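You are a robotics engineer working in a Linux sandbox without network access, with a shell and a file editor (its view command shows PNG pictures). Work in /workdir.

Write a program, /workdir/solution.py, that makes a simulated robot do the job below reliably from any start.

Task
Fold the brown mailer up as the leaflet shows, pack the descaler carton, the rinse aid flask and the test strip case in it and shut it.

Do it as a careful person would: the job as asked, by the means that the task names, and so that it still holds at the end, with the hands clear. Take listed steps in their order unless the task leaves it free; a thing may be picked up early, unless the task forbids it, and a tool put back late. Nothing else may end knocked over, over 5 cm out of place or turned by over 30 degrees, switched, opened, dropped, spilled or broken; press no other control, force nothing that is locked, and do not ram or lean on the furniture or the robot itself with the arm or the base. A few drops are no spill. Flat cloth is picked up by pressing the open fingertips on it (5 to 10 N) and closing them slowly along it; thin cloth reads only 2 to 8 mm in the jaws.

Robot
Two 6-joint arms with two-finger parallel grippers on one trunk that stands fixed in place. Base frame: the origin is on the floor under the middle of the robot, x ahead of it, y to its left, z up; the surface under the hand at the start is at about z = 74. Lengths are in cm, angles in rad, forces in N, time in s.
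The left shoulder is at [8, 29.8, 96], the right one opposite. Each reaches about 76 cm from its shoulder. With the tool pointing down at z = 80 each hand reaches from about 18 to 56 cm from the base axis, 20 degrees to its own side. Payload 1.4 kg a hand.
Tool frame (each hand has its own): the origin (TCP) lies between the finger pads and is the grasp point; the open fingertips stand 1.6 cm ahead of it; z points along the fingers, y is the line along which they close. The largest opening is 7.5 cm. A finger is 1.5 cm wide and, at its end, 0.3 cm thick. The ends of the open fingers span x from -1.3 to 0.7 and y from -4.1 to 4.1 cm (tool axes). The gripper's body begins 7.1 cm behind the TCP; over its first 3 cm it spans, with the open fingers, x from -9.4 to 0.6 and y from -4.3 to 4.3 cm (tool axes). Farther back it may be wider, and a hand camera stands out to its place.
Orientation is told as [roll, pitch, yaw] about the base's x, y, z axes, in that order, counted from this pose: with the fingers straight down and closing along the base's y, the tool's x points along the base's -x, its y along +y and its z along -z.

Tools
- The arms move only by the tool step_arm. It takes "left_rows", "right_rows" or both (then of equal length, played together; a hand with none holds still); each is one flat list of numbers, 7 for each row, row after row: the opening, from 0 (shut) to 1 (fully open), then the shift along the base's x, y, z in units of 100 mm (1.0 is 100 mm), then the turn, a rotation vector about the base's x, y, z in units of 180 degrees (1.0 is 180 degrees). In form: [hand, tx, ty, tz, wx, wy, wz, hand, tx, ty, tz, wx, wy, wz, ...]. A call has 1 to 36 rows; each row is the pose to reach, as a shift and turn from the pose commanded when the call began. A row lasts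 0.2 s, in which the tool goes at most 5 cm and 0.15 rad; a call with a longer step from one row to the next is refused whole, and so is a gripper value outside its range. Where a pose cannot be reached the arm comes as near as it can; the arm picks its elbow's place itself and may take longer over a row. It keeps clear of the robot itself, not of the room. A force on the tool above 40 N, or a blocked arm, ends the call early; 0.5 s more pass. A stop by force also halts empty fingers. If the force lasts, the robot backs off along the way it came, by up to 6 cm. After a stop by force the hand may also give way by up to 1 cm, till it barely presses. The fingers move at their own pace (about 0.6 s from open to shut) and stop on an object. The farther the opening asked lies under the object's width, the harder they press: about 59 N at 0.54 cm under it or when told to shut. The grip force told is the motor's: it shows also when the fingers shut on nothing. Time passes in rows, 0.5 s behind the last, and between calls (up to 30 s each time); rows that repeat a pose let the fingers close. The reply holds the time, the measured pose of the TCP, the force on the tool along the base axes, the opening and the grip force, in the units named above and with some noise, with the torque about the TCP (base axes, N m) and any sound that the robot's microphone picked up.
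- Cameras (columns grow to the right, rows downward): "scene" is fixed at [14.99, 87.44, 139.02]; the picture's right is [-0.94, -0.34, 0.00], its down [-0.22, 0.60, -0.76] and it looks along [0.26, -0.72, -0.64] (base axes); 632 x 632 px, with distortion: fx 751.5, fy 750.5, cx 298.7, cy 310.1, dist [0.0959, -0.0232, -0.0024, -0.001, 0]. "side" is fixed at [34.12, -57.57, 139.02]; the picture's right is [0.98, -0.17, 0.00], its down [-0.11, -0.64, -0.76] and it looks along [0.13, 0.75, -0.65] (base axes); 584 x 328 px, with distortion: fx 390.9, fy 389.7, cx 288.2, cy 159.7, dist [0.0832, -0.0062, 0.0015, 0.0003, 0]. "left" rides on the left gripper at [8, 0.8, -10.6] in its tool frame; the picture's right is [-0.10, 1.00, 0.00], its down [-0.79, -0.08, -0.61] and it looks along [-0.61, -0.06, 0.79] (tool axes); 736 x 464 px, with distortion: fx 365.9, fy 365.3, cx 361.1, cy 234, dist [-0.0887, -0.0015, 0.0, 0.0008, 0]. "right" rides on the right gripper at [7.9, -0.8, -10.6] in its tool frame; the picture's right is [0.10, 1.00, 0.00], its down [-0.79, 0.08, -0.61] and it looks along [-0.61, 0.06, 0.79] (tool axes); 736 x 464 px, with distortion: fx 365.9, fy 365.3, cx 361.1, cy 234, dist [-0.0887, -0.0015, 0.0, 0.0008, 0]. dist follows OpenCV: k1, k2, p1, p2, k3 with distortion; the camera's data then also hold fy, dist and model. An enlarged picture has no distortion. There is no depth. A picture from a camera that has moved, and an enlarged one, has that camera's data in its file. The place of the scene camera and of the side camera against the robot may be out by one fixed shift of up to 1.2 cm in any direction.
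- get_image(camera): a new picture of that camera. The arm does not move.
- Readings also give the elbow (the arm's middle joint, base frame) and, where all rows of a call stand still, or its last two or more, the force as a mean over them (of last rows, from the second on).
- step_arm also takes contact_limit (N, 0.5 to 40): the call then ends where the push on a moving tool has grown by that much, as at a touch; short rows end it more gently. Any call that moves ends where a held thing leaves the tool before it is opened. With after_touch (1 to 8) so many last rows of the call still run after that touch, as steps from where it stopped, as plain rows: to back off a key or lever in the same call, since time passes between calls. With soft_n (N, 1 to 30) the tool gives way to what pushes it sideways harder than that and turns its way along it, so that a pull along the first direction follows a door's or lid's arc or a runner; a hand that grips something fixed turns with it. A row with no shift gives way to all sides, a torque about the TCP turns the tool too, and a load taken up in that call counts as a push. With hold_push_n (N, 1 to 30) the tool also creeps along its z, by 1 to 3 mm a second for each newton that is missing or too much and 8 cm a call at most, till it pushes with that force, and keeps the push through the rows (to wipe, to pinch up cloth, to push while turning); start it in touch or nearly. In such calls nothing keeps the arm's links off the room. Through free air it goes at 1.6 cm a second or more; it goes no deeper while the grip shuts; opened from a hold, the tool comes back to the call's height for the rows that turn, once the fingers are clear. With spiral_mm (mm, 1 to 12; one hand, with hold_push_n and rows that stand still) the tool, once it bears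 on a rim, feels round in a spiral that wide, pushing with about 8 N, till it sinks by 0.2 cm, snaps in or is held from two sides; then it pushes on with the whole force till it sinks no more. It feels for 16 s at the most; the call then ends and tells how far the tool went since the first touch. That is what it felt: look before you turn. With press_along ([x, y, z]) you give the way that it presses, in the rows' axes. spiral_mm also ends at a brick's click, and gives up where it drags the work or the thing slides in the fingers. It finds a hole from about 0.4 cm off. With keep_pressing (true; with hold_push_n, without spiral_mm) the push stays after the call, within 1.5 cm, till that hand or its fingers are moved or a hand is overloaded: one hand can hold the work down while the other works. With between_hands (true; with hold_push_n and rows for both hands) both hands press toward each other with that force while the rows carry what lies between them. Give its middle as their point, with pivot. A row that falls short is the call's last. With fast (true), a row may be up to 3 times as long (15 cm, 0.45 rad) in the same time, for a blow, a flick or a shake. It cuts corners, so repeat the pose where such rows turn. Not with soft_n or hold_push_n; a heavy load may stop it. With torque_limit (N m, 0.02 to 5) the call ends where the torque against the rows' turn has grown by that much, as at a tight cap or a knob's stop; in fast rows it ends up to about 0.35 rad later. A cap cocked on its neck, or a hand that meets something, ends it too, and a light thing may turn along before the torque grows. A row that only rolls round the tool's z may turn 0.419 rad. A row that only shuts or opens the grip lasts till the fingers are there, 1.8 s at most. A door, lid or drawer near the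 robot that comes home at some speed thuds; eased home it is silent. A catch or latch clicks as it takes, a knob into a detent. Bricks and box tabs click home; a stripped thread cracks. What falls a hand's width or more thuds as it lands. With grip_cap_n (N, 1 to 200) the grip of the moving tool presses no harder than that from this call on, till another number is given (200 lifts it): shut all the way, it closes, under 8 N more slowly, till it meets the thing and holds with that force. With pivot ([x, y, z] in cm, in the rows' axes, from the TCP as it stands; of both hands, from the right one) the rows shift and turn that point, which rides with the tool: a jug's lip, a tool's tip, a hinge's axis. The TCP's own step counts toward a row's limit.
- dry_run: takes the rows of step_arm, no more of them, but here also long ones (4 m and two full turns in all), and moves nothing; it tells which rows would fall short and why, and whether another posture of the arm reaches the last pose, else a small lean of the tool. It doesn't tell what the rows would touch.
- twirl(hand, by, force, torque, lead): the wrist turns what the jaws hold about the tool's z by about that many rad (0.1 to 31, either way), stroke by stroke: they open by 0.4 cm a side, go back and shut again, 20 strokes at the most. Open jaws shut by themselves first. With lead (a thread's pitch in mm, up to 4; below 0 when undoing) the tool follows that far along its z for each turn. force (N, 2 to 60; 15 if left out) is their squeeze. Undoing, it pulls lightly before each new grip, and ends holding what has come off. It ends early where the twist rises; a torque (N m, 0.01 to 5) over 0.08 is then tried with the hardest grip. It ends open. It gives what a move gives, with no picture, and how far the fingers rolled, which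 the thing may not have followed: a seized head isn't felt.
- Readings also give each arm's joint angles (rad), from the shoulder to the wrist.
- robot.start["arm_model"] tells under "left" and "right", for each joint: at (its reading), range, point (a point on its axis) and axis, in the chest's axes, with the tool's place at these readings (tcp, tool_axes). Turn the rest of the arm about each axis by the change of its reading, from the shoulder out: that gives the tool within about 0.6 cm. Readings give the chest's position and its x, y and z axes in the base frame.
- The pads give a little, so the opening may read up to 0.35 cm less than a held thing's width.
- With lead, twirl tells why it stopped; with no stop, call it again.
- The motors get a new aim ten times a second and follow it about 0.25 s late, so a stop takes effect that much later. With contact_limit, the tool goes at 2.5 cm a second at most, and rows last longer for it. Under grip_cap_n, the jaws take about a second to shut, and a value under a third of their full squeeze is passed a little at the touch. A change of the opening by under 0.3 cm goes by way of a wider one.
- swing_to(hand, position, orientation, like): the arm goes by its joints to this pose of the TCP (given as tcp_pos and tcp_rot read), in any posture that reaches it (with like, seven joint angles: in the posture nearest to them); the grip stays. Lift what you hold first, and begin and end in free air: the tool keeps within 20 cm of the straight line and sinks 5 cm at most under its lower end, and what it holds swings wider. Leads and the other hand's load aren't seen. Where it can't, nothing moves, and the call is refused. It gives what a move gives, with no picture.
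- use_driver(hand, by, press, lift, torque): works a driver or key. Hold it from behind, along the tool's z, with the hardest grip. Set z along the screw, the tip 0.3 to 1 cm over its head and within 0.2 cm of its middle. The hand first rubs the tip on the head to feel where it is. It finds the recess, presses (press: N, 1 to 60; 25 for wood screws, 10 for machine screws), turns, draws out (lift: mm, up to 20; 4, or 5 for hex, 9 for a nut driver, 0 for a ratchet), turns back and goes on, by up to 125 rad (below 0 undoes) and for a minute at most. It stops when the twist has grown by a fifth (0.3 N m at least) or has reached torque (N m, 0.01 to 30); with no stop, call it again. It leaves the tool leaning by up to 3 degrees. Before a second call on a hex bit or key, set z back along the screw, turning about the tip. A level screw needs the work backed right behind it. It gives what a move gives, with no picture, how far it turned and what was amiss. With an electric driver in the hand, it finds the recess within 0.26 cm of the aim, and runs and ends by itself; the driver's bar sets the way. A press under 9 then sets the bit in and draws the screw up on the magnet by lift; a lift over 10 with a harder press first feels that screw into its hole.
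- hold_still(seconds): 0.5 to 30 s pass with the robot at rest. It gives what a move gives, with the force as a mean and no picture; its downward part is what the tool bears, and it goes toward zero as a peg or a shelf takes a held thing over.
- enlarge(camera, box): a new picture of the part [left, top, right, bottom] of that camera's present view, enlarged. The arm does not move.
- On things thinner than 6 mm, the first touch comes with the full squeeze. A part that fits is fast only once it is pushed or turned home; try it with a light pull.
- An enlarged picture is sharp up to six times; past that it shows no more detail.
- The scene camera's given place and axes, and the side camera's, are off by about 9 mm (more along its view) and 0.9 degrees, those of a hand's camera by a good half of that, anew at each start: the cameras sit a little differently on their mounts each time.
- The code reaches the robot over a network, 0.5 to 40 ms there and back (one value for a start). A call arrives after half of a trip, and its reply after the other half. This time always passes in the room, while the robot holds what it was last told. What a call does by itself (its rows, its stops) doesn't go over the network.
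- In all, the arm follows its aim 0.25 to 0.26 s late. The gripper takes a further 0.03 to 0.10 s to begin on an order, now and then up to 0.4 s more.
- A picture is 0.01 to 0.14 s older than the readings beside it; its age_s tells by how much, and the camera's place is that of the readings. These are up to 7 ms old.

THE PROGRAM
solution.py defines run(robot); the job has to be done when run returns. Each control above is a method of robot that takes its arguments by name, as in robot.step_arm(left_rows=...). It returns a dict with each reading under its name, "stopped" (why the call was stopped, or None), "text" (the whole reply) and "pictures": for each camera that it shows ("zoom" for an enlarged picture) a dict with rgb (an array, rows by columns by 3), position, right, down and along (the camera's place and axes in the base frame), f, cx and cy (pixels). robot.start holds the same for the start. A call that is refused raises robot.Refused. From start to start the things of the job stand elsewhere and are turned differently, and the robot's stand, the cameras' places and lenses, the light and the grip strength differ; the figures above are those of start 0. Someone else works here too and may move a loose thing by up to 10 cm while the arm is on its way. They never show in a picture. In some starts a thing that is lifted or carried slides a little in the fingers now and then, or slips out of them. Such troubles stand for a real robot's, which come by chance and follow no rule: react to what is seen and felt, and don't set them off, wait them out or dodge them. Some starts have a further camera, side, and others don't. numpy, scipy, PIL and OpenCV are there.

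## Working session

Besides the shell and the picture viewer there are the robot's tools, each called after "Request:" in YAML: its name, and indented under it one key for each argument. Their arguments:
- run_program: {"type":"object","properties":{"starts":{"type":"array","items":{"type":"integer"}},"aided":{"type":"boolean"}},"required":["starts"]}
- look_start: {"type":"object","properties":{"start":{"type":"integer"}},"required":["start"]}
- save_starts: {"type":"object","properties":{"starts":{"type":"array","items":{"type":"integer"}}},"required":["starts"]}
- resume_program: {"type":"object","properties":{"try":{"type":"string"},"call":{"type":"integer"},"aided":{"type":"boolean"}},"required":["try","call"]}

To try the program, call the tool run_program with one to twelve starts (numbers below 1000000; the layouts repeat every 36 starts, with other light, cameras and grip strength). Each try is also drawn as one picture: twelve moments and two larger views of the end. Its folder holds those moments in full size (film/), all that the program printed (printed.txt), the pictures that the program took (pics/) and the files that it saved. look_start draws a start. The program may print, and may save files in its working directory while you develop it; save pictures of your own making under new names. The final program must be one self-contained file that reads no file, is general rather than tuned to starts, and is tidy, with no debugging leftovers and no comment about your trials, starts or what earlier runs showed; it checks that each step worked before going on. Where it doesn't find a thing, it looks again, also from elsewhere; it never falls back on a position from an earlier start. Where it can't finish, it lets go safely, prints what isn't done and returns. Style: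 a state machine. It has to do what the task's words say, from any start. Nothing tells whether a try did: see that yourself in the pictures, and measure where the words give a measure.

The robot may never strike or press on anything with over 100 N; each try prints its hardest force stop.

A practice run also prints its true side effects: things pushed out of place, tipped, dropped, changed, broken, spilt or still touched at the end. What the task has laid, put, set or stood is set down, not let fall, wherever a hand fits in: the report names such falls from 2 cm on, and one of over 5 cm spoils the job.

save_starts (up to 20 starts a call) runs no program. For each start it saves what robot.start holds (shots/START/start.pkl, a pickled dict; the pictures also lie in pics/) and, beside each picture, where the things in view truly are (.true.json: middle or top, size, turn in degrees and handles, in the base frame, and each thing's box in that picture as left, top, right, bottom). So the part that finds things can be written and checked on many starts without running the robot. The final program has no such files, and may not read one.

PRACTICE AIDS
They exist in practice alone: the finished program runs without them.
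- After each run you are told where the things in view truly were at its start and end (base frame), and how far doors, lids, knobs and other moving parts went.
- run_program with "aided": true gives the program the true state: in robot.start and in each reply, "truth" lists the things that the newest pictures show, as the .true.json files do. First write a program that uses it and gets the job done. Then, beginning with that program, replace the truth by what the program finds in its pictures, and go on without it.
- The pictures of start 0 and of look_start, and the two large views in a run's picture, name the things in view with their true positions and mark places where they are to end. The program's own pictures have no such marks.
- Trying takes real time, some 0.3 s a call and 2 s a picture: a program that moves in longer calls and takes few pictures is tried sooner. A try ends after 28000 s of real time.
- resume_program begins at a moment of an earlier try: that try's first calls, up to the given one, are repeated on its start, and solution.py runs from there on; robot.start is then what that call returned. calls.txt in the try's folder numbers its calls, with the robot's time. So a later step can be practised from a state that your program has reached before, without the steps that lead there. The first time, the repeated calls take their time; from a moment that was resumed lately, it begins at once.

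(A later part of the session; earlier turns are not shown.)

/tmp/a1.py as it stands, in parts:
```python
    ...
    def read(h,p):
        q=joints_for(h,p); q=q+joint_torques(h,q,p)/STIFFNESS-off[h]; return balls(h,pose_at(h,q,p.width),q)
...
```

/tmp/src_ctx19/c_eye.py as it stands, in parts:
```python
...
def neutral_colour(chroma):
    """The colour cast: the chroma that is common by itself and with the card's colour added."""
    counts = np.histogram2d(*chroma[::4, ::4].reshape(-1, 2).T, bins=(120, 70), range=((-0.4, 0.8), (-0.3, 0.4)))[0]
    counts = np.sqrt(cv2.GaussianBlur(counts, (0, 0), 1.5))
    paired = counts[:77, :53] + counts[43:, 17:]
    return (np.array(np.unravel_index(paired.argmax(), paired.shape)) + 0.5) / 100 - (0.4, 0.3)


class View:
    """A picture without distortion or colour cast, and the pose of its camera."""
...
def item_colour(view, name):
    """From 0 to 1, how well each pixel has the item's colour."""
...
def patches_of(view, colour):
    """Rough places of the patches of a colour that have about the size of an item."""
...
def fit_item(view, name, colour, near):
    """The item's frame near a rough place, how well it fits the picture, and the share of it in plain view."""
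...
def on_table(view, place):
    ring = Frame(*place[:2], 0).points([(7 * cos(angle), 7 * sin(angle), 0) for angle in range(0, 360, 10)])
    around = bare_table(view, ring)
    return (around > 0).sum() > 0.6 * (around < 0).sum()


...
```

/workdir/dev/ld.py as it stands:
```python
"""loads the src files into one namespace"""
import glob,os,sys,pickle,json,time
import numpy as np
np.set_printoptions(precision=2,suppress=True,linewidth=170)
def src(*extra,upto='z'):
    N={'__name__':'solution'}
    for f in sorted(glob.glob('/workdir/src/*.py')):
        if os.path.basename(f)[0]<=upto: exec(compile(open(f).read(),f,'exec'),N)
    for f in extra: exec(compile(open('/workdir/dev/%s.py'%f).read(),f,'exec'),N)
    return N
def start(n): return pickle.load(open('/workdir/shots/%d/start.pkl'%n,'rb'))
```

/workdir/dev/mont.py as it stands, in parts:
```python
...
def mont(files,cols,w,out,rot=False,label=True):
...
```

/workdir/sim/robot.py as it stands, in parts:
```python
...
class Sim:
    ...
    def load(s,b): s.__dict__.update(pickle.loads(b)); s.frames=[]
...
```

```bash
cd /workdir; grep -n "^def \|^class \|^[A-Z_]* = " src/c_eye.py; sed -n '/^def bare_table/,$p' src/c_eye.py | head -5; sed -n '/^ITEMS/,/^$/p' src/*.py; sed -n '/^def item_corners/,$p' src/c_eye.py; ls runs/081_start100/pics | tail -30 | tr '\n' ' '
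```

```text
4:CARD_COLOUR = vec(0.43, 0.17)
5:FINGER_PARTS = (
9:CARRIAGE = np.array([(x, y, z) for x in (0.8, -4) for y in (-6.3, 6.3) for z in (-5.8, -8)])
12:def nominal_mount(hand):
18:def lookup(image, pixels):
24:def neutral_colour(chroma):
32:class View:
101:BALL_CORNERS = np.array([corner / norm(corner) for corner in np.array(list(product((-1, 0, 1), repeat=3))) if corner.any()])
102:CELL = 0.7
103:GRID = np.stack([*np.meshgrid(np.arange(0, 95, CELL), np.arange(-70, 70, CELL)), np.full((200, 136), TABLE)], -1)
106:def find_blank(views):
125:def edge_samples(spacing=0.5):
157:def silhouette(view, mailer, shrink):
164:class Edges:
201:def peaks(strength, reach):
209:def robust_step(rates, offsets, weights, width, prior, current):
219:def climb(score, start, steps, rounds):
236:class Fit:
337:ITEMS = {
342:BLOCK = np.array(list(product((-0.5, 0.5), (-0.5, 0.5), (0, 1))))
345:def item_corners(name, frame):
349:def item_colour(view, name):
358:def patches_of(view, colour):
368:def fit_item(view, name, colour, near):
398:def bare_table(view, points):
405:def on_table(view, place):
411:def find_item(view, name):
419:def follow_item(view, name, known):
427:def shows_inside(view, name, frame):
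def bare_table(view, points):
    """For each point, 1 where the view shows the grey table, -1 where it shows something else, else 0."""
    pixels = view.pixels(points)[None]
    grey = np.abs(lookup(view.chroma, pixels)[0, :, 0]) < 0.08
    return np.where(lookup(view.clear, pixels)[0] > 0.99, 2 * grey - 1, 0)
ITEMS = {
    'test strip case': (vec(7.6, 4.4, 1.6), vec(-0.63, -0.64), (3.8, -2.2, -0.6)),
    'descaler carton': (vec(8.5, 5.0, 1.8), vec(1.1, 0.49), (4.25, -2.5, -0.65)),
    'rinse aid flask': (vec(7.2, 4.5, 1.9), vec(-0.82, -0.33), (2.85, 0.1, 2.0)),
}
BLOCK = np.array(list(product((-0.5, 0.5), (-0.5, 0.5), (0, 1))))

def item_corners(name, frame):
    return frame.points(BLOCK * ITEMS[name][0])


def item_colour(view, name):
    """From 0 to 1, how well each pixel has the item's colour."""
    colour = ITEMS[name][1].astype(np.float32)
    depth = view.chroma @ colour / (colour @ colour)
    astray = np.abs(view.chroma @ (colour[::-1] * (1, -1)).astype(np.float32)) / (colour @ colour)
    least = 0.6 if colour[0] > 0 else 0.35
    return np.clip((depth - least) / 0.15, 0, 1) * np.clip(2 - astray / (0.03 + 0.07 * np.abs(depth)), 0, 1) * view.inside


def patches_of(view, colour):
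    """Rough places of the patches of a colour that have about the size of an item."""
    patches = cv2.morphologyEx((colour > 0.5).astype(np.uint8), cv2.MORPH_CLOSE, np.ones((5, 5)))
    _, _, sizes, middles = cv2.connectedComponentsWithStats(patches)
    places = view.on_level(middles[1:], TABLE + 1.4)
    areas = sizes[1:, 4] * (np.linalg.norm(places - view.place, axis=1) / view.f) ** 2
    return [place for area, place in zip(areas, places) if 4 < area < 70 and 12 < place[0] < 85
            and abs(place[1]) < 60 and (place - view.place) @ view.axes[:, 2] > 0]


def fit_item(view, name, colour, near):
    """The item's frame near a rough place, how well it fits the picture, and the share of it in plain view."""
    size, _, (half, start, end) = ITEMS[name]
    label = np.array([(x, y, size[2]) for x in (-half, half) for y in (start, end)])
    scale = view.f / norm(near - view.place)
    left, top = np.clip(np.nan_to_num(view.pixels(near)) - 9 * scale, 0, np.array(view.card.shape[::-1]) - 9).astype(int)
    window = np.s_[top:top + int(18 * scale), left:left + int(18 * scale)]
    lettering = cv2.getStructuringElement(cv2.MORPH_ELLIPSE, (2 * int(0.35 * scale) + 1,) * 2)
    colour = cv2.morphologyEx(colour[window].astype(np.float32), cv2.MORPH_CLOSE, lettering)
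    evidence = colour - (1 - colour) * view.clear[window]

    def coloured(values):
        frame, canvas = Frame(*values), np.zeros(view.card.shape, np.uint8)
        view.paint(canvas, item_corners(name, frame))
        view.paint(canvas, frame.points(label), 0)
        return canvas[window]

    def score(values):
        canvas = coloured(values)
        return cv2.mean(evidence, canvas)[0] * cv2.countNonZero(canvas)

    starts = [(*Frame(*near[:2], yaw).points(0.3 * (start + end) * Y)[:2], yaw) for yaw in range(0, 360, 15)]
    starts.sort(key=score)
    values, _ = max((climb(score, first, (0.8, 0.8, 10), 4) for first in starts[-3:]), key=lambda result: result[1])
    frame, canvas = Frame(*values), coloured(values)
    agreement = (colour * canvas).sum() / max(np.maximum(colour, canvas * view.clear[window]).sum(), 1)
    spots = frame.points(np.array(list(product(np.linspace(-0.6, 0.6, 5), (-0.6, 0, 0.6), (1,)))) * size)
    return frame, agreement, lookup(view.clear, view.pixels(spots)[None]).mean()


def bare_table(view, points):
    """For each point, 1 where the view shows the grey table, -1 where it shows something else, else 0."""
    pixels = view.pixels(points)[None]
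    grey = np.abs(lookup(view.chroma, pixels)[0, :, 0]) < 0.08
    return np.where(lookup(view.clear, pixels)[0] > 0.99, 2 * grey - 1, 0)


def on_table(view, place):
    ring = Frame(*place[:2], 0).points([(7 * cos(angle), 7 * sin(angle), 0) for angle in range(0, 360, 10)])
    around = bare_table(view, ring)
    return (around > 0).sum() > 0.6 * (around < 0).sum()


def find_item(view, name):
    """The frame of the patch that looks most like the item, and from 0 to 1 how well it was seen."""
    colour = item_colour(view, name)
    fits = [fit_item(view, name, colour, place) for place in patches_of(view, colour) if on_table(view, place)]
    return max(((frame, agreement * shown) for frame, agreement, shown in fits if agreement > 0.5),
               key=lambda each: each[1], default=(None, 0.0))


def follow_item(view, name, known):
    """The frame of an item that is expected near a known frame and may be partly out of the picture; or None."""
    frame, agreement, shown = fit_item(view, name, item_colour(view, name), known.origin)
    if agreement < 0.55 or shown < 0.19:
        return None
    return Frame(*frame.origin[:2], known.yaw + wrap(2 * (frame.yaw - known.yaw)) / 2)


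def shows_inside(view, name, frame):
    """Whether the item's colour is seen through the opening of a box with this frame."""
    opening, middle = np.zeros(view.card.shape, np.uint8), frame.points(3 * Z)
    view.paint(opening, frame.points([(x, y, WALL) for x in (-9, 9) for y in (-5, 5)]))
    return (item_colour(view, name) * opening).sum() * (norm(middle - view.place) / view.f) ** 2 > 4


514_right.json 514_right.png 516_right.json 516_right.png 518_left.json 518_left.png 522_left.json 522_left.png 523_right.json 523_right.png 525_left.json 525_left.png 527_left.json 527_left.png 528_right.json 528_right.png 530_right.json 530_right.png 532_left.json 532_left.png 535_left.json 535_left.png 536_right.json 536_right.png 538_left.json 538_left.png 540_left.json 540_left.png 541_right.json 541_right.png 
```

```bash
cd /workdir; sed -n 1,100p src/c_eye.py; tail -22 runs/081_start100/calls.txt | cut -c1-60; cat dev/mont.py | head -20; head -45 runs/081_start102/calls.txt | cut -c1-50 | tail -18;  ls runs/081_start102/pics | grep png | head -40 | tr '\n' ' '
```

```text
# -------------------------------------------------------------------- vision

# Colours as log(R/B) and log(R/G), relative to neutral grey.
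CARD_COLOUR = vec(0.43, 0.17)
FINGER_PARTS = (
    np.array([(0.7, 0, 1.6), (-0.5, 0, 1.6), (0.7, 0.3, 1.6), (-1.7, 0, 0.2), (0.7, 0.7, -1.2), (-2.7, 0, -1.2)]),
    np.array([(0.7, 0, -1.2), (0.7, 0.7, -1.2), (-2.7, 0, -1.2), (-4.5, 0, -3.6), (0.7, 2.2, -4.5),
              (0.7, 2.6, -5.9), (0.7, 0, -6.8), (-6.5, 0, -5.25)]))
CARRIAGE = np.array([(x, y, z) for x in (0.8, -4) for y in (-6.3, 6.3) for z in (-5.8, -8)])


def nominal_mount(hand):
    """The place and the axes (right, down, along) of a hand's camera in the tool frame."""
    aside = turn(Z, -5.6 * SIGN[hand])
    return aside @ vec(8, 0, -10.61), aside @ np.array([(0, 1, 0), (-0.7907, 0, -0.6122), (-0.6122, 0, 0.7907)]).T


def lookup(image, pixels):
    """The image's values at pixels given as rows by columns by 2; zero outside it."""
    pixels = np.nan_to_num(pixels, nan=-99).astype(np.float32)
    return cv2.remap(image, pixels[..., 0], pixels[..., 1], cv2.INTER_LINEAR)


def neutral_colour(chroma):
    """The colour cast: the chroma that is common by itself and with the card's colour added."""
    counts = np.histogram2d(*chroma[::4, ::4].reshape(-1, 2).T, bins=(120, 70), range=((-0.4, 0.8), (-0.3, 0.4)))[0]
    counts = np.sqrt(cv2.GaussianBlur(counts, (0, 0), 1.5))
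    paired = counts[:77, :53] + counts[43:, 17:]
    return (np.array(np.unravel_index(paired.argmax(), paired.shape)) + 0.5) / 100 - (0.4, 0.3)


class View:
    """A picture without distortion or colour cast, and the pose of its camera."""

    def __init__(self, picture):
        rows, columns = picture['rgb'].shape[:2]
        self.place = np.asarray(picture['position'], float)
        self.axes = np.array([picture['right'], picture['down'], picture['along']], float).T
        self.f, self.centre = picture['f'], vec(picture['cx'] + 24, picture['cy'] + 24)
        lens = np.array([(self.f, 0, picture['cx']), (0, picture.get('fy', self.f), picture['cy']), (0, 0, 1)])
        plain = np.array([(self.f, 0, self.centre[0]), (0, self.f, self.centre[1]), (0, 0, 1)])
        maps = cv2.initUndistortRectifyMap(lens, np.asarray(picture.get('dist', np.zeros(5)), float), None, plain,
                                           (columns + 48, rows + 48), cv2.CV_32FC1)
        self.inside = (maps[0] > 1) & (maps[0] < columns - 2) & (maps[1] > 1) & (maps[1] < rows - 2)
        rgb = cv2.remap(picture['rgb'].astype(np.float32), *maps, cv2.INTER_LINEAR, borderMode=cv2.BORDER_REPLICATE)
        logs = np.log(cv2.GaussianBlur(rgb, (0, 0), 0.7) + 12)
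        self.light = logs.mean(2)
        chroma = logs[..., :1] - logs[..., :0:-1]
        self.chroma = chroma - neutral_colour(chroma).astype(np.float32)
        warmth = self.chroma @ (CARD_COLOUR / (CARD_COLOUR @ CARD_COLOUR)).astype(np.float32)
        tint = np.abs(self.chroma[..., 1] - 0.39 * self.chroma[..., 0])
        self.card = np.clip(warmth / 0.9, 0, 1) * np.clip(3 - tint / 0.05, 0, 1) * np.clip(6 - 3 * warmth, 0, 1)
        self.clear = self.inside.astype(np.float32)

    def pixels(self, points):
        local = (points - self.place) @ self.axes
        depth = np.where(local[..., 2:] > 1, local[..., 2:], np.nan)
        return self.centre + self.f * local[..., :2] / depth

    def pixel_rates(self, points, normals):
        """How far a pixel moves along its normal for each cm that its point moves along x, y and z."""
        local = (points - self.place) @ self.axes
        rates = np.c_[normals, -(normals * local[:, :2]).sum(1) / local[:, 2]] * self.f / local[:, 2:]
        return rates @ self.axes.T

    def on_level(self, pixels, height):
        rays = np.c_[(pixels - self.centre) / self.f, np.ones(len(pixels))] @ self.axes.T
        return self.place + rays * (height - self.place[2]) / rays[:, 2:]

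    def paint(self, canvas, corners, value=1, shrink=1):
        """Fills the picture of a convex body's corners, cut off close before the camera."""
        local = (corners - self.place) @ self.axes
        near = local[:, 2] < 2
        if near.all():
            return
        if near.any():
            cuts = [a + (b - a) * (2 - a[2]) / (b[2] - a[2]) for a in local[near] for b in local[~near]]
            local = np.vstack([local[~near], cuts])
        pixels = (self.centre + self.f * local[:, :2] / local[:, 2:] + 0.5) / shrink - 0.5
        cv2.fillConvexPoly(canvas, cv2.convexHull((pixels * 8).astype(np.int32)), value, shift=3)

    def mask_robot(self, own, poses, joints, slack):
        """Marks where the hands and arms may hide the table; `own` is the hand that bears the camera."""
        hidden = np.zeros(self.card.shape, np.uint8)
        for hand, pose in poses.items():
            parts = [(part + (0, pose.width / 2, 0)) * (1, k, 1) for part in FINGER_PARTS for k in (1, -1)]
            for part in parts + [CARRIAGE]:
                self.paint(hidden, pose.place + part @ pose.axes.T)
            if hand != own:
                for ball in balls(hand, pose, joints[hand])[FINGERS:]:
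                    self.paint(hidden, ball[:3] + (ball[3] + 0.8) * BALL_CORNERS)
        hidden = cv2.dilate(hidden, cv2.getStructuringElement(cv2.MORPH_ELLIPSE, (2 * slack + 1,) * 2))
        self.clear = (self.inside & (hidden == 0)).astype(np.float32)

    def evidence(self):
        """From +1 where the picture shows card to -1 where it surely shows none."""
        signed = 2 * self.card - 1
        return np.where(self.clear > 0, signed, np.maximum(signed, 0) * self.inside)


468 849.0 s step_arm
469 851.9 s step_arm
470 851.9 s get_image
471 852.0 s get_image
472 857.0 s step_arm
473 857.0 s get_image
474 862.0 s step_arm
475 862.0 s get_image
476 862.1 s get_image
477 865.2 s step_arm
478 865.2 s get_image
479 869.0 s step_arm
480 869.0 s get_image
481 872.8 s step_arm
482 875.7 s step_arm
483 875.7 s get_image
484 875.8 s get_image
485 880.9 s step_arm
486 880.9 s get_image
487 885.9 s step_arm
488 885.9 s get_image
489 885.9 s get_image
import cv2,numpy as np,sys
def mont(files,cols,w,out,rot=False,label=True):
    ims=[]
    for f in files:
        im=cv2.imread(f) if isinstance(f,str) else f
        if rot: im=im[::-1,::-1].copy()
        im=cv2.resize(im,(w,int(im.shape[0]*w/im.shape[1])),interpolation=cv2.INTER_AREA if w<im.shape[1] else cv2.INTER_CUBIC)
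        if label and isinstance(f,str): cv2.putText(im,f.split('/')[-1][:-4],(4,16),0,0.5,(0,255,255),1)
        ims.append(im)
    rows=[]
    for r in range(0,len(ims),cols):
        g=ims[r:r+cols]; h=max(i.shape[0] for i in g)
        g=[np.pad(i,((0,h-i.shape[0]),(0,0),(0,0))) for i in g]
        g+=[np.zeros((h,w,3),np.uint8)]*(cols-len(g))
        rows.append(np.hstack(g))
    cv2.imwrite(out,np.vstack(rows))
if __name__=='__main__':
    a=sys.argv[1:]
    rot=a[0]=='-r'
    if rot:a=a[1:]
28 46.5 s step_arm
29 46.5 s get_image
30 50.0 s step_arm
31 50.1 s get_image
32 57.0 s step_arm
33 59.7 s step_arm
34 63.9 s step_arm
35 63.9 s get_image
36 66.4 s step_arm
37 66.4 s get_image
38 69.2 s step_arm
39 69.3 s get_image
40 71.9 s step_arm
41 71.9 s get_image
42 76.4 s step_arm
43 76.4 s get_image
44 78.8 s step_arm
45 78.9 s get_image
000_left.png 000_right.png 000_scene.png 000_side.png 003_scene.png 004_left.png 005_right.png 009_left.png 011_left.png 013_left.png 016_left.png 018_left.png 021_left.png 026_right.png 028_right.png 030_right.png 033_right.png 035_right.png 038_right.png 044_left.png 046_left.png 049_left.png 051_left.png 054_right.png 056_right.png 059_right.png 061_right.png 064_scene.png 065_left.png 066_right.png 070_left.png 072_left.png 075_left.png 077_left.png 079_left.png 082_left.png 086_right.png 089_right.png 091_right.png 093_right.png 
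```

```bash
cd /workdir; A=runs/081_start100/pics; B=runs/081_start102/pics; sim/run dev/mont.py 3 420 /tmp/m.png $A/538_left.png $A/532_left.png $A/535_left.png $B/044_left.png $B/046_left.png $B/049_left.png $B/004_left.png $B/009_left.png $B/011_left.png; tail -3 dev/mont.py
```

```text
    rot=a[0]=='-r'
    if rot:a=a[1:]
    mont(a[3:],int(a[0]),int(a[1]),a[2],rot)
```

View /tmp/m.png

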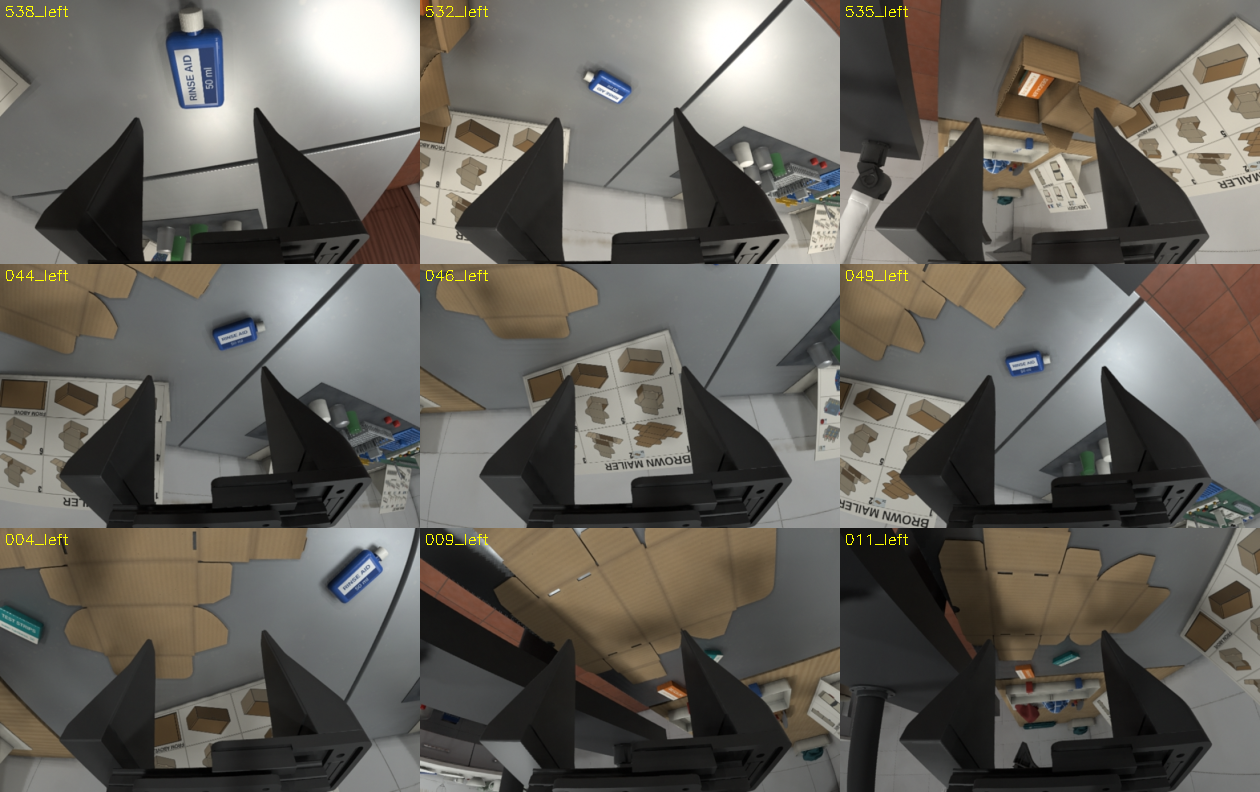

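```bash
cd /workdir; cat > dev/pv.py <<'E'
"""load a saved picture as a View (nominal camera pose)"""
import sys,json; sys.path.insert(0,'/workdir/sim')
from ld import *
N=src(); globals().update(N)
np.set_printoptions(precision=2,suppress=True,linewidth=200)
from PIL import Image
def picture(f):
    d=json.load(open(f[:-4]+'.json')); d['rgb']=np.array(Image.open(f).convert('RGB')); return d
E
cat runs/081_start100/pics/538_left.json | tr -d ' \n'; echo; cat > /tmp/v.py <<'E'
exec(open('/workdir/dev/pv.py').read())
from mont import mont
A='runs/081_start100/pics/';B='runs/081_start102/pics/'
ims=[]
for f in (A+'538_left.png',A+'532_left.png',B+'044_left.png',B+'049_left.png',B+'004_left.png',B+'011_left.png'):
    p=picture(f); v=View(p); name='rinse aid flask'; c=item_colour(v,name)
    rgb=p['rgb'].astype(np.float32); logs=np.log(cv2.GaussianBlur(rgb,(0,0),0.7)+12); ch=logs[...,:1]-logs[...,:0:-1]
    print(f,'neutral',neutral_colour(ch),[(pl,on_table(v,pl),fit_item(v,name,c,pl)[1:]) for pl in patches_of(v,c)])
    m=(v.chroma[...,0]<-0.45)&(np.arange(v.chroma.shape[0])[:,None]<230)
    print('   blue',np.percentile(v.chroma[m],(10,50,90),axis=0).T.ravel() if m.any() else '', 'ratio',np.percentile(v.chroma[m][:,1]/v.chroma[m][:,0],(10,50,90)) if m.any() else '')
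    ims.append(np.dstack([c*255,v.card*120,(np.abs(v.chroma[...,0])<0.08)*120]).astype(np.uint8))
mont(ims,3,420,'/tmp/m.png')
E
sim/run /tmp/v.py
```

```text
{"position":[44.12,23.88,92.04],"right":[-0.9553,0.2939,-0.0336],"down":[0.1624,0.6157,0.7711],"along":[0.2473,0.7311,-0.6358],"f":365.9,"cx":361.1,"cy":234.0,"fy":365.3,"dist":[-0.0887,-0.0015,0.0,0.0008,0],"model":"radial","age_s":0.074}
runs/081_start100/pics/538_left.png neutral [-0.4  -0.16] [(array([48.24, 32.33, 75.4 ]), np.False_, (np.float32(0.42821708), np.float32(1.0)))]
   blue [-0.66 -0.55 -0.48 -0.35 -0.27 -0.22] ratio [0.46 0.49 0.53]
runs/081_start100/pics/532_left.png neutral [0.03 0.01] [(array([49.09, 34.48, 75.4 ]), np.True_, (np.float32(0.81916195), np.float32(1.0)))]
   blue [-1.01 -0.87 -0.54 -0.46 -0.36 -0.2 ] ratio [0.36 0.42 0.45]
runs/081_start102/pics/044_left.png neutral [-0.04 -0.02] [(array([35.89, 40.09, 75.4 ]), np.True_, (np.float32(0.43562374), np.float32(1.0)))]
   blue [-0.96 -0.79 -0.55 -0.43 -0.32 -0.2 ] ratio [0.36 0.41 0.45]
runs/081_start102/pics/049_left.png neutral [-0.04 -0.02] [(array([36.19, 39.36, 75.4 ]), np.True_, (np.float32(0.39368), np.float32(1.0)))]
   blue [-0.96 -0.8  -0.54 -0.43 -0.32 -0.19] ratio [0.37 0.4  0.45]
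runs/081_start102/pics/004_left.png neutral [-0.03 -0.02] [(array([36.19, 40.95, 75.4 ]), np.True_, (np.float32(0.48258716), np.float32(1.0)))]
   blue [-0.98 -0.8  -0.57 -0.88 -0.38 -0.22] ratio [0.36 0.43 1.  ]
runs/081_start102/pics/011_left.png neutral [-0.02 -0.02] [(array([ 50.63, -44.67,  75.4 ]), np.False_, (np.float32(0.49747112), np.float32(1.0)))]
   blue  ratio 
```

View /tmp/m.png

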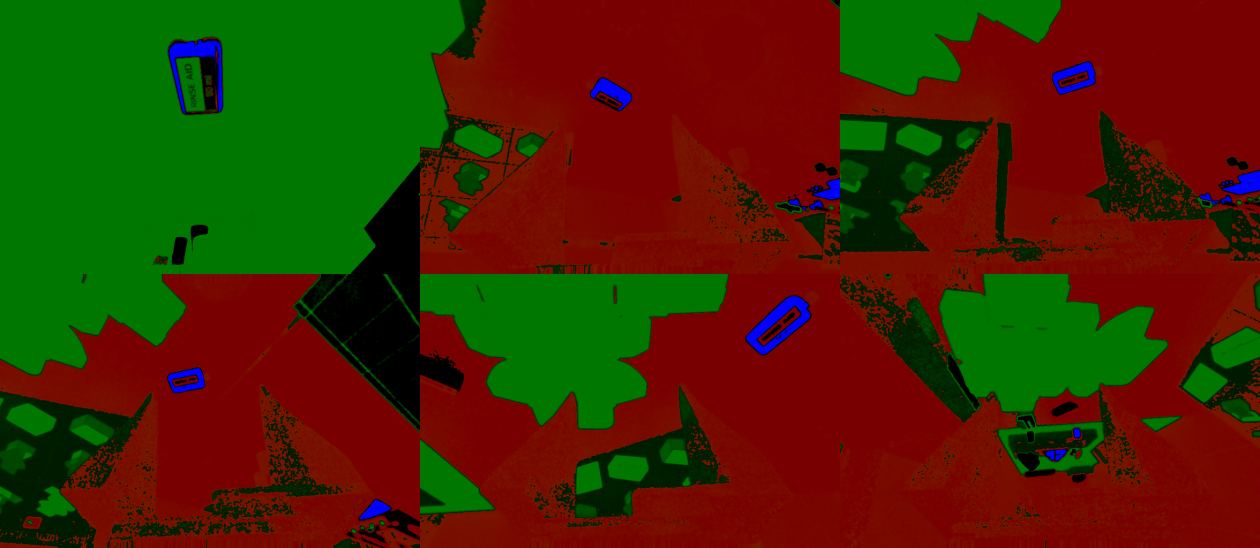

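```bash
cd /workdir; sed -n 1,110p src/c_eye.py
```

```text
# -------------------------------------------------------------------- vision

# Colours as log(R/B) and log(R/G), relative to neutral grey.
CARD_COLOUR = vec(0.43, 0.17)
FINGER_PARTS = (
    np.array([(0.7, 0, 1.6), (-0.5, 0, 1.6), (0.7, 0.3, 1.6), (-1.7, 0, 0.2), (0.7, 0.7, -1.2), (-2.7, 0, -1.2)]),
    np.array([(0.7, 0, -1.2), (0.7, 0.7, -1.2), (-2.7, 0, -1.2), (-4.5, 0, -3.6), (0.7, 2.2, -4.5),
              (0.7, 2.6, -5.9), (0.7, 0, -6.8), (-6.5, 0, -5.25)]))
CARRIAGE = np.array([(x, y, z) for x in (0.8, -4) for y in (-6.3, 6.3) for z in (-5.8, -8)])


def nominal_mount(hand):
    """The place and the axes (right, down, along) of a hand's camera in the tool frame."""
    aside = turn(Z, -5.6 * SIGN[hand])
    return aside @ vec(8, 0, -10.61), aside @ np.array([(0, 1, 0), (-0.7907, 0, -0.6122), (-0.6122, 0, 0.7907)]).T


def lookup(image, pixels):
    """The image's values at pixels given as rows by columns by 2; zero outside it."""
    pixels = np.nan_to_num(pixels, nan=-99).astype(np.float32)
    return cv2.remap(image, pixels[..., 0], pixels[..., 1], cv2.INTER_LINEAR)


def neutral_colour(chroma):
    """The colour cast: the chroma that is common by itself and with the card's colour added."""
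    counts = np.histogram2d(*chroma[::4, ::4].reshape(-1, 2).T, bins=(120, 70), range=((-0.4, 0.8), (-0.3, 0.4)))[0]
    counts = np.sqrt(cv2.GaussianBlur(counts, (0, 0), 1.5))
    paired = counts[:77, :53] + counts[43:, 17:]
    return (np.array(np.unravel_index(paired.argmax(), paired.shape)) + 0.5) / 100 - (0.4, 0.3)


class View:
    """A picture without distortion or colour cast, and the pose of its camera."""

    def __init__(self, picture):
        rows, columns = picture['rgb'].shape[:2]
        self.place = np.asarray(picture['position'], float)
        self.axes = np.array([picture['right'], picture['down'], picture['along']], float).T
        self.f, self.centre = picture['f'], vec(picture['cx'] + 24, picture['cy'] + 24)
        lens = np.array([(self.f, 0, picture['cx']), (0, picture.get('fy', self.f), picture['cy']), (0, 0, 1)])
        plain = np.array([(self.f, 0, self.centre[0]), (0, self.f, self.centre[1]), (0, 0, 1)])
        maps = cv2.initUndistortRectifyMap(lens, np.asarray(picture.get('dist', np.zeros(5)), float), None, plain,
                                           (columns + 48, rows + 48), cv2.CV_32FC1)
        self.inside = (maps[0] > 1) & (maps[0] < columns - 2) & (maps[1] > 1) & (maps[1] < rows - 2)
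        rgb = cv2.remap(picture['rgb'].astype(np.float32), *maps, cv2.INTER_LINEAR, borderMode=cv2.BORDER_REPLICATE)
        logs = np.log(cv2.GaussianBlur(rgb, (0, 0), 0.7) + 12)
        self.light = logs.mean(2)
        chroma = logs[..., :1] - logs[..., :0:-1]
        self.chroma = chroma - neutral_colour(chroma).astype(np.float32)
        warmth = self.chroma @ (CARD_COLOUR / (CARD_COLOUR @ CARD_COLOUR)).astype(np.float32)
        tint = np.abs(self.chroma[..., 1] - 0.39 * self.chroma[..., 0])
        self.card = np.clip(warmth / 0.9, 0, 1) * np.clip(3 - tint / 0.05, 0, 1) * np.clip(6 - 3 * warmth, 0, 1)
        self.clear = self.inside.astype(np.float32)

    def pixels(self, points):
        local = (points - self.place) @ self.axes
        depth = np.where(local[..., 2:] > 1, local[..., 2:], np.nan)
        return self.centre + self.f * local[..., :2] / depth

    def pixel_rates(self, points, normals):
        """How far a pixel moves along its normal for each cm that its point moves along x, y and z."""
        local = (points - self.place) @ self.axes
        rates = np.c_[normals, -(normals * local[:, :2]).sum(1) / local[:, 2]] * self.f / local[:, 2:]
        return rates @ self.axes.T

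    def on_level(self, pixels, height):
        rays = np.c_[(pixels - self.centre) / self.f, np.ones(len(pixels))] @ self.axes.T
        return self.place + rays * (height - self.place[2]) / rays[:, 2:]

    def paint(self, canvas, corners, value=1, shrink=1):
        """Fills the picture of a convex body's corners, cut off close before the camera."""
        local = (corners - self.place) @ self.axes
        near = local[:, 2] < 2
        if near.all():
            return
        if near.any():
            cuts = [a + (b - a) * (2 - a[2]) / (b[2] - a[2]) for a in local[near] for b in local[~near]]
            local = np.vstack([local[~near], cuts])
        pixels = (self.centre + self.f * local[:, :2] / local[:, 2:] + 0.5) / shrink - 0.5
        cv2.fillConvexPoly(canvas, cv2.convexHull((pixels * 8).astype(np.int32)), value, shift=3)

    def mask_robot(self, own, poses, joints, slack):
        """Marks where the hands and arms may hide the table; `own` is the hand that bears the camera."""
        hidden = np.zeros(self.card.shape, np.uint8)
        for hand, pose in poses.items():
            parts = [(part + (0, pose.width / 2, 0)) * (1, k, 1) for part in FINGER_PARTS for k in (1, -1)]
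            for part in parts + [CARRIAGE]:
                self.paint(hidden, pose.place + part @ pose.axes.T)
            if hand != own:
                for ball in balls(hand, pose, joints[hand])[FINGERS:]:
                    self.paint(hidden, ball[:3] + (ball[3] + 0.8) * BALL_CORNERS)
        hidden = cv2.dilate(hidden, cv2.getStructuringElement(cv2.MORPH_ELLIPSE, (2 * slack + 1,) * 2))
        self.clear = (self.inside & (hidden == 0)).astype(np.float32)

    def evidence(self):
        """From +1 where the picture shows card to -1 where it surely shows none."""
        signed = 2 * self.card - 1
        return np.where(self.clear > 0, signed, np.maximum(signed, 0) * self.inside)


BALL_CORNERS = np.array([corner / norm(corner) for corner in np.array(list(product((-1, 0, 1), repeat=3))) if corner.any()])
CELL = 0.7
GRID = np.stack([*np.meshgrid(np.arange(0, 95, CELL), np.arange(-70, 70, CELL)), np.full((200, 136), TABLE)], -1)


def find_blank(views):
    """The flat blank's frame, and the share of its outline that the views bear out."""
    evidence = sum(lookup(view.evidence(), view.pixels(GRID)) for view in views)
    evidence = np.clip(evidence, -1, 1)
    best = (-np.inf, None)
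```

```bash
cd /workdir; sed -n 330,600p src/c_eye.py
```

```text
                near = np.abs(np.arange(-7, 8)) <= slack[:, None]
                met += list((edges.strength(view, 7) * near).max(1)[edges.free] > 0.17)
        return sum(met) / max(len(met), 25)


# In the order of packing: the size of each item's coloured body, its colour, and its white
# label as half its length and where it begins and ends across the top.
ITEMS = {
    'test strip case': (vec(7.6, 4.4, 1.6), vec(-0.63, -0.64), (3.8, -2.2, -0.6)),
    'descaler carton': (vec(8.5, 5.0, 1.8), vec(1.1, 0.49), (4.25, -2.5, -0.65)),
    'rinse aid flask': (vec(7.2, 4.5, 1.9), vec(-0.82, -0.33), (2.85, 0.1, 2.0)),
}
BLOCK = np.array(list(product((-0.5, 0.5), (-0.5, 0.5), (0, 1))))


def item_corners(name, frame):
    return frame.points(BLOCK * ITEMS[name][0])


def item_colour(view, name):
    """From 0 to 1, how well each pixel has the item's colour."""
    colour = ITEMS[name][1].astype(np.float32)
    depth = view.chroma @ colour / (colour @ colour)
    astray = np.abs(view.chroma @ (colour[::-1] * (1, -1)).astype(np.float32)) / (colour @ colour)
    least = 0.6 if colour[0] > 0 else 0.35
    return np.clip((depth - least) / 0.15, 0, 1) * np.clip(2 - astray / (0.03 + 0.07 * np.abs(depth)), 0, 1) * view.inside


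def patches_of(view, colour):
    """Rough places of the patches of a colour that have about the size of an item."""
    patches = cv2.morphologyEx((colour > 0.5).astype(np.uint8), cv2.MORPH_CLOSE, np.ones((5, 5)))
    _, _, sizes, middles = cv2.connectedComponentsWithStats(patches)
    places = view.on_level(middles[1:], TABLE + 1.4)
    areas = sizes[1:, 4] * (np.linalg.norm(places - view.place, axis=1) / view.f) ** 2
    return [place for area, place in zip(areas, places) if 4 < area < 70 and 12 < place[0] < 85
            and abs(place[1]) < 60 and (place - view.place) @ view.axes[:, 2] > 0]


def fit_item(view, name, colour, near):
    """The item's frame near a rough place, how well it fits the picture, and the share of it in plain view."""
    size, _, (half, start, end) = ITEMS[name]
    label = np.array([(x, y, size[2]) for x in (-half, half) for y in (start, end)])
    scale = view.f / norm(near - view.place)
    left, top = np.clip(np.nan_to_num(view.pixels(near)) - 9 * scale, 0, np.array(view.card.shape[::-1]) - 9).astype(int)
    window = np.s_[top:top + int(18 * scale), left:left + int(18 * scale)]
    lettering = cv2.getStructuringElement(cv2.MORPH_ELLIPSE, (2 * int(0.35 * scale) + 1,) * 2)
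    colour = cv2.morphologyEx(colour[window].astype(np.float32), cv2.MORPH_CLOSE, lettering)
    evidence = colour - (1 - colour) * view.clear[window]

    def coloured(values):
        frame, canvas = Frame(*values), np.zeros(view.card.shape, np.uint8)
        view.paint(canvas, item_corners(name, frame))
        view.paint(canvas, frame.points(label), 0)
        return canvas[window]

    def score(values):
        canvas = coloured(values)
        return cv2.mean(evidence, canvas)[0] * cv2.countNonZero(canvas)

    starts = [(*Frame(*near[:2], yaw).points(0.3 * (start + end) * Y)[:2], yaw) for yaw in range(0, 360, 15)]
    starts.sort(key=score)
    values, _ = max((climb(score, first, (0.8, 0.8, 10), 4) for first in starts[-3:]), key=lambda result: result[1])
    frame, canvas = Frame(*values), coloured(values)
    agreement = (colour * canvas).sum() / max(np.maximum(colour, canvas * view.clear[window]).sum(), 1)
    spots = frame.points(np.array(list(product(np.linspace(-0.6, 0.6, 5), (-0.6, 0, 0.6), (1,)))) * size)
    return frame, agreement, lookup(view.clear, view.pixels(spots)[None]).mean()


def bare_table(view, points):
    """For each point, 1 where the view shows the grey table, -1 where it shows something else, else 0."""
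    pixels = view.pixels(points)[None]
    grey = np.abs(lookup(view.chroma, pixels)[0, :, 0]) < 0.08
    return np.where(lookup(view.clear, pixels)[0] > 0.99, 2 * grey - 1, 0)


def on_table(view, place):
    ring = Frame(*place[:2], 0).points([(7 * cos(angle), 7 * sin(angle), 0) for angle in range(0, 360, 10)])
    around = bare_table(view, ring)
    return (around > 0).sum() > 0.6 * (around < 0).sum()


def find_item(view, name):
    """The frame of the patch that looks most like the item, and from 0 to 1 how well it was seen."""
    colour = item_colour(view, name)
    fits = [fit_item(view, name, colour, place) for place in patches_of(view, colour) if on_table(view, place)]
    return max(((frame, agreement * shown) for frame, agreement, shown in fits if agreement > 0.5),
               key=lambda each: each[1], default=(None, 0.0))


def follow_item(view, name, known):
    """The frame of an item that is expected near a known frame and may be partly out of the picture; or None."""
    frame, agreement, shown = fit_item(view, name, item_colour(view, name), known.origin)
    if agreement < 0.55 or shown < 0.19:
        return None
    return Frame(*frame.origin[:2], known.yaw + wrap(2 * (frame.yaw - known.yaw)) / 2)


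def shows_inside(view, name, frame):
    """Whether the item's colour is seen through the opening of a box with this frame."""
    opening, middle = np.zeros(view.card.shape, np.uint8), frame.points(3 * Z)
    view.paint(opening, frame.points([(x, y, WALL) for x in (-9, 9) for y in (-5, 5)]))
    return (item_colour(view, name) * opening).sum() * (norm(middle - view.place) / view.f) ** 2 > 4
```

```bash
cd /workdir; cat /tmp/v.py; cat dev/pv.py; ls runs/081_start102/pics | head -60; cat runs/081_start102/printed.txt | tail -20; cat runs/081_start100/printed.txt | tail
```

```text
exec(open('/workdir/dev/pv.py').read())
from mont import mont
A='runs/081_start100/pics/';B='runs/081_start102/pics/'
ims=[]
for f in (A+'538_left.png',A+'532_left.png',B+'044_left.png',B+'049_left.png',B+'004_left.png',B+'011_left.png'):
    p=picture(f); v=View(p); name='rinse aid flask'; c=item_colour(v,name)
    rgb=p['rgb'].astype(np.float32); logs=np.log(cv2.GaussianBlur(rgb,(0,0),0.7)+12); ch=logs[...,:1]-logs[...,:0:-1]
    print(f,'neutral',neutral_colour(ch),[(pl,on_table(v,pl),fit_item(v,name,c,pl)[1:]) for pl in patches_of(v,c)])
    m=(v.chroma[...,0]<-0.45)&(np.arange(v.chroma.shape[0])[:,None]<230)
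    print('   blue',np.percentile(v.chroma[m],(10,50,90),axis=0).T.ravel() if m.any() else '', 'ratio',np.percentile(v.chroma[m][:,1]/v.chroma[m][:,0],(10,50,90)) if m.any() else '')
    ims.append(np.dstack([c*255,v.card*120,(np.abs(v.chroma[...,0])<0.08)*120]).astype(np.uint8))
mont(ims,3,420,'/tmp/m.png')
"""load a saved picture as a View (nominal camera pose)"""
import sys,json; sys.path.insert(0,'/workdir/sim')
from ld import *
N=src(); globals().update(N)
np.set_printoptions(precision=2,suppress=True,linewidth=200)
from PIL import Image
def picture(f):
    d=json.load(open(f[:-4]+'.json')); d['rgb']=np.array(Image.open(f).convert('RGB')); return d
000_left.json
000_left.png
000_right.json
000_right.png
000_scene.json
000_scene.png
000_side.json
000_side.png
003_scene.json
003_scene.png
004_left.json
004_left.png
005_right.json
005_right.png
009_left.json
009_left.png
011_left.json
011_left.png
013_left.json
013_left.png
016_left.json
016_left.png
018_left.json
018_left.png
021_left.json
021_left.png
026_right.json
026_right.png
028_right.json
028_right.png
030_right.json
030_right.png
033_right.json
033_right.png
035_right.json
035_right.png
038_right.json
038_right.png
044_left.json
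044_left.png
046_left.json
046_left.png
049_left.json
049_left.png
051_left.json
051_left.png
054_right.json
054_right.png
056_right.json
056_right.png
059_right.json
059_right.png
061_right.json
061_right.png
064_scene.json
064_scene.png
065_left.json
065_left.png
066_right.json
066_right.png
survey: the rinse aid flask is nowhere to be seen
survey: the rinse aid flask is nowhere to be seen
survey: the rinse aid flask is nowhere to be seen
survey: the rinse aid flask is nowhere to be seen
pack rinse aid flask: the rinse aid flask is not under the hand
find rinse aid flask: the rinse aid flask is nowhere to be seen
find rinse aid flask: the rinse aid flask is nowhere to be seen
find rinse aid flask: the rinse aid flask is nowhere to be seen
find rinse aid flask: the rinse aid flask is nowhere to be seen
find rinse aid flask: the rinse aid flask is nowhere to be seen
Not done: the step "find rinse aid flask" keeps failing. Not packed: rinse aid flask. The mailer is not shut.
pack rinse aid flask: the rinse aid flask is not under the hand
pack rinse aid flask: the rinse aid flask is not under the hand
pack rinse aid flask: the rinse aid flask is not under the hand
pack rinse aid flask: the rinse aid flask is not under the hand
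pack rinse aid flask: the rinse aid flask is not under the hand
pack rinse aid flask: the rinse aid flask is not under the hand
Not done: the step "find rinse aid flask" keeps failing. Not packed: rinse aid flask. The mailer is not shut.
```

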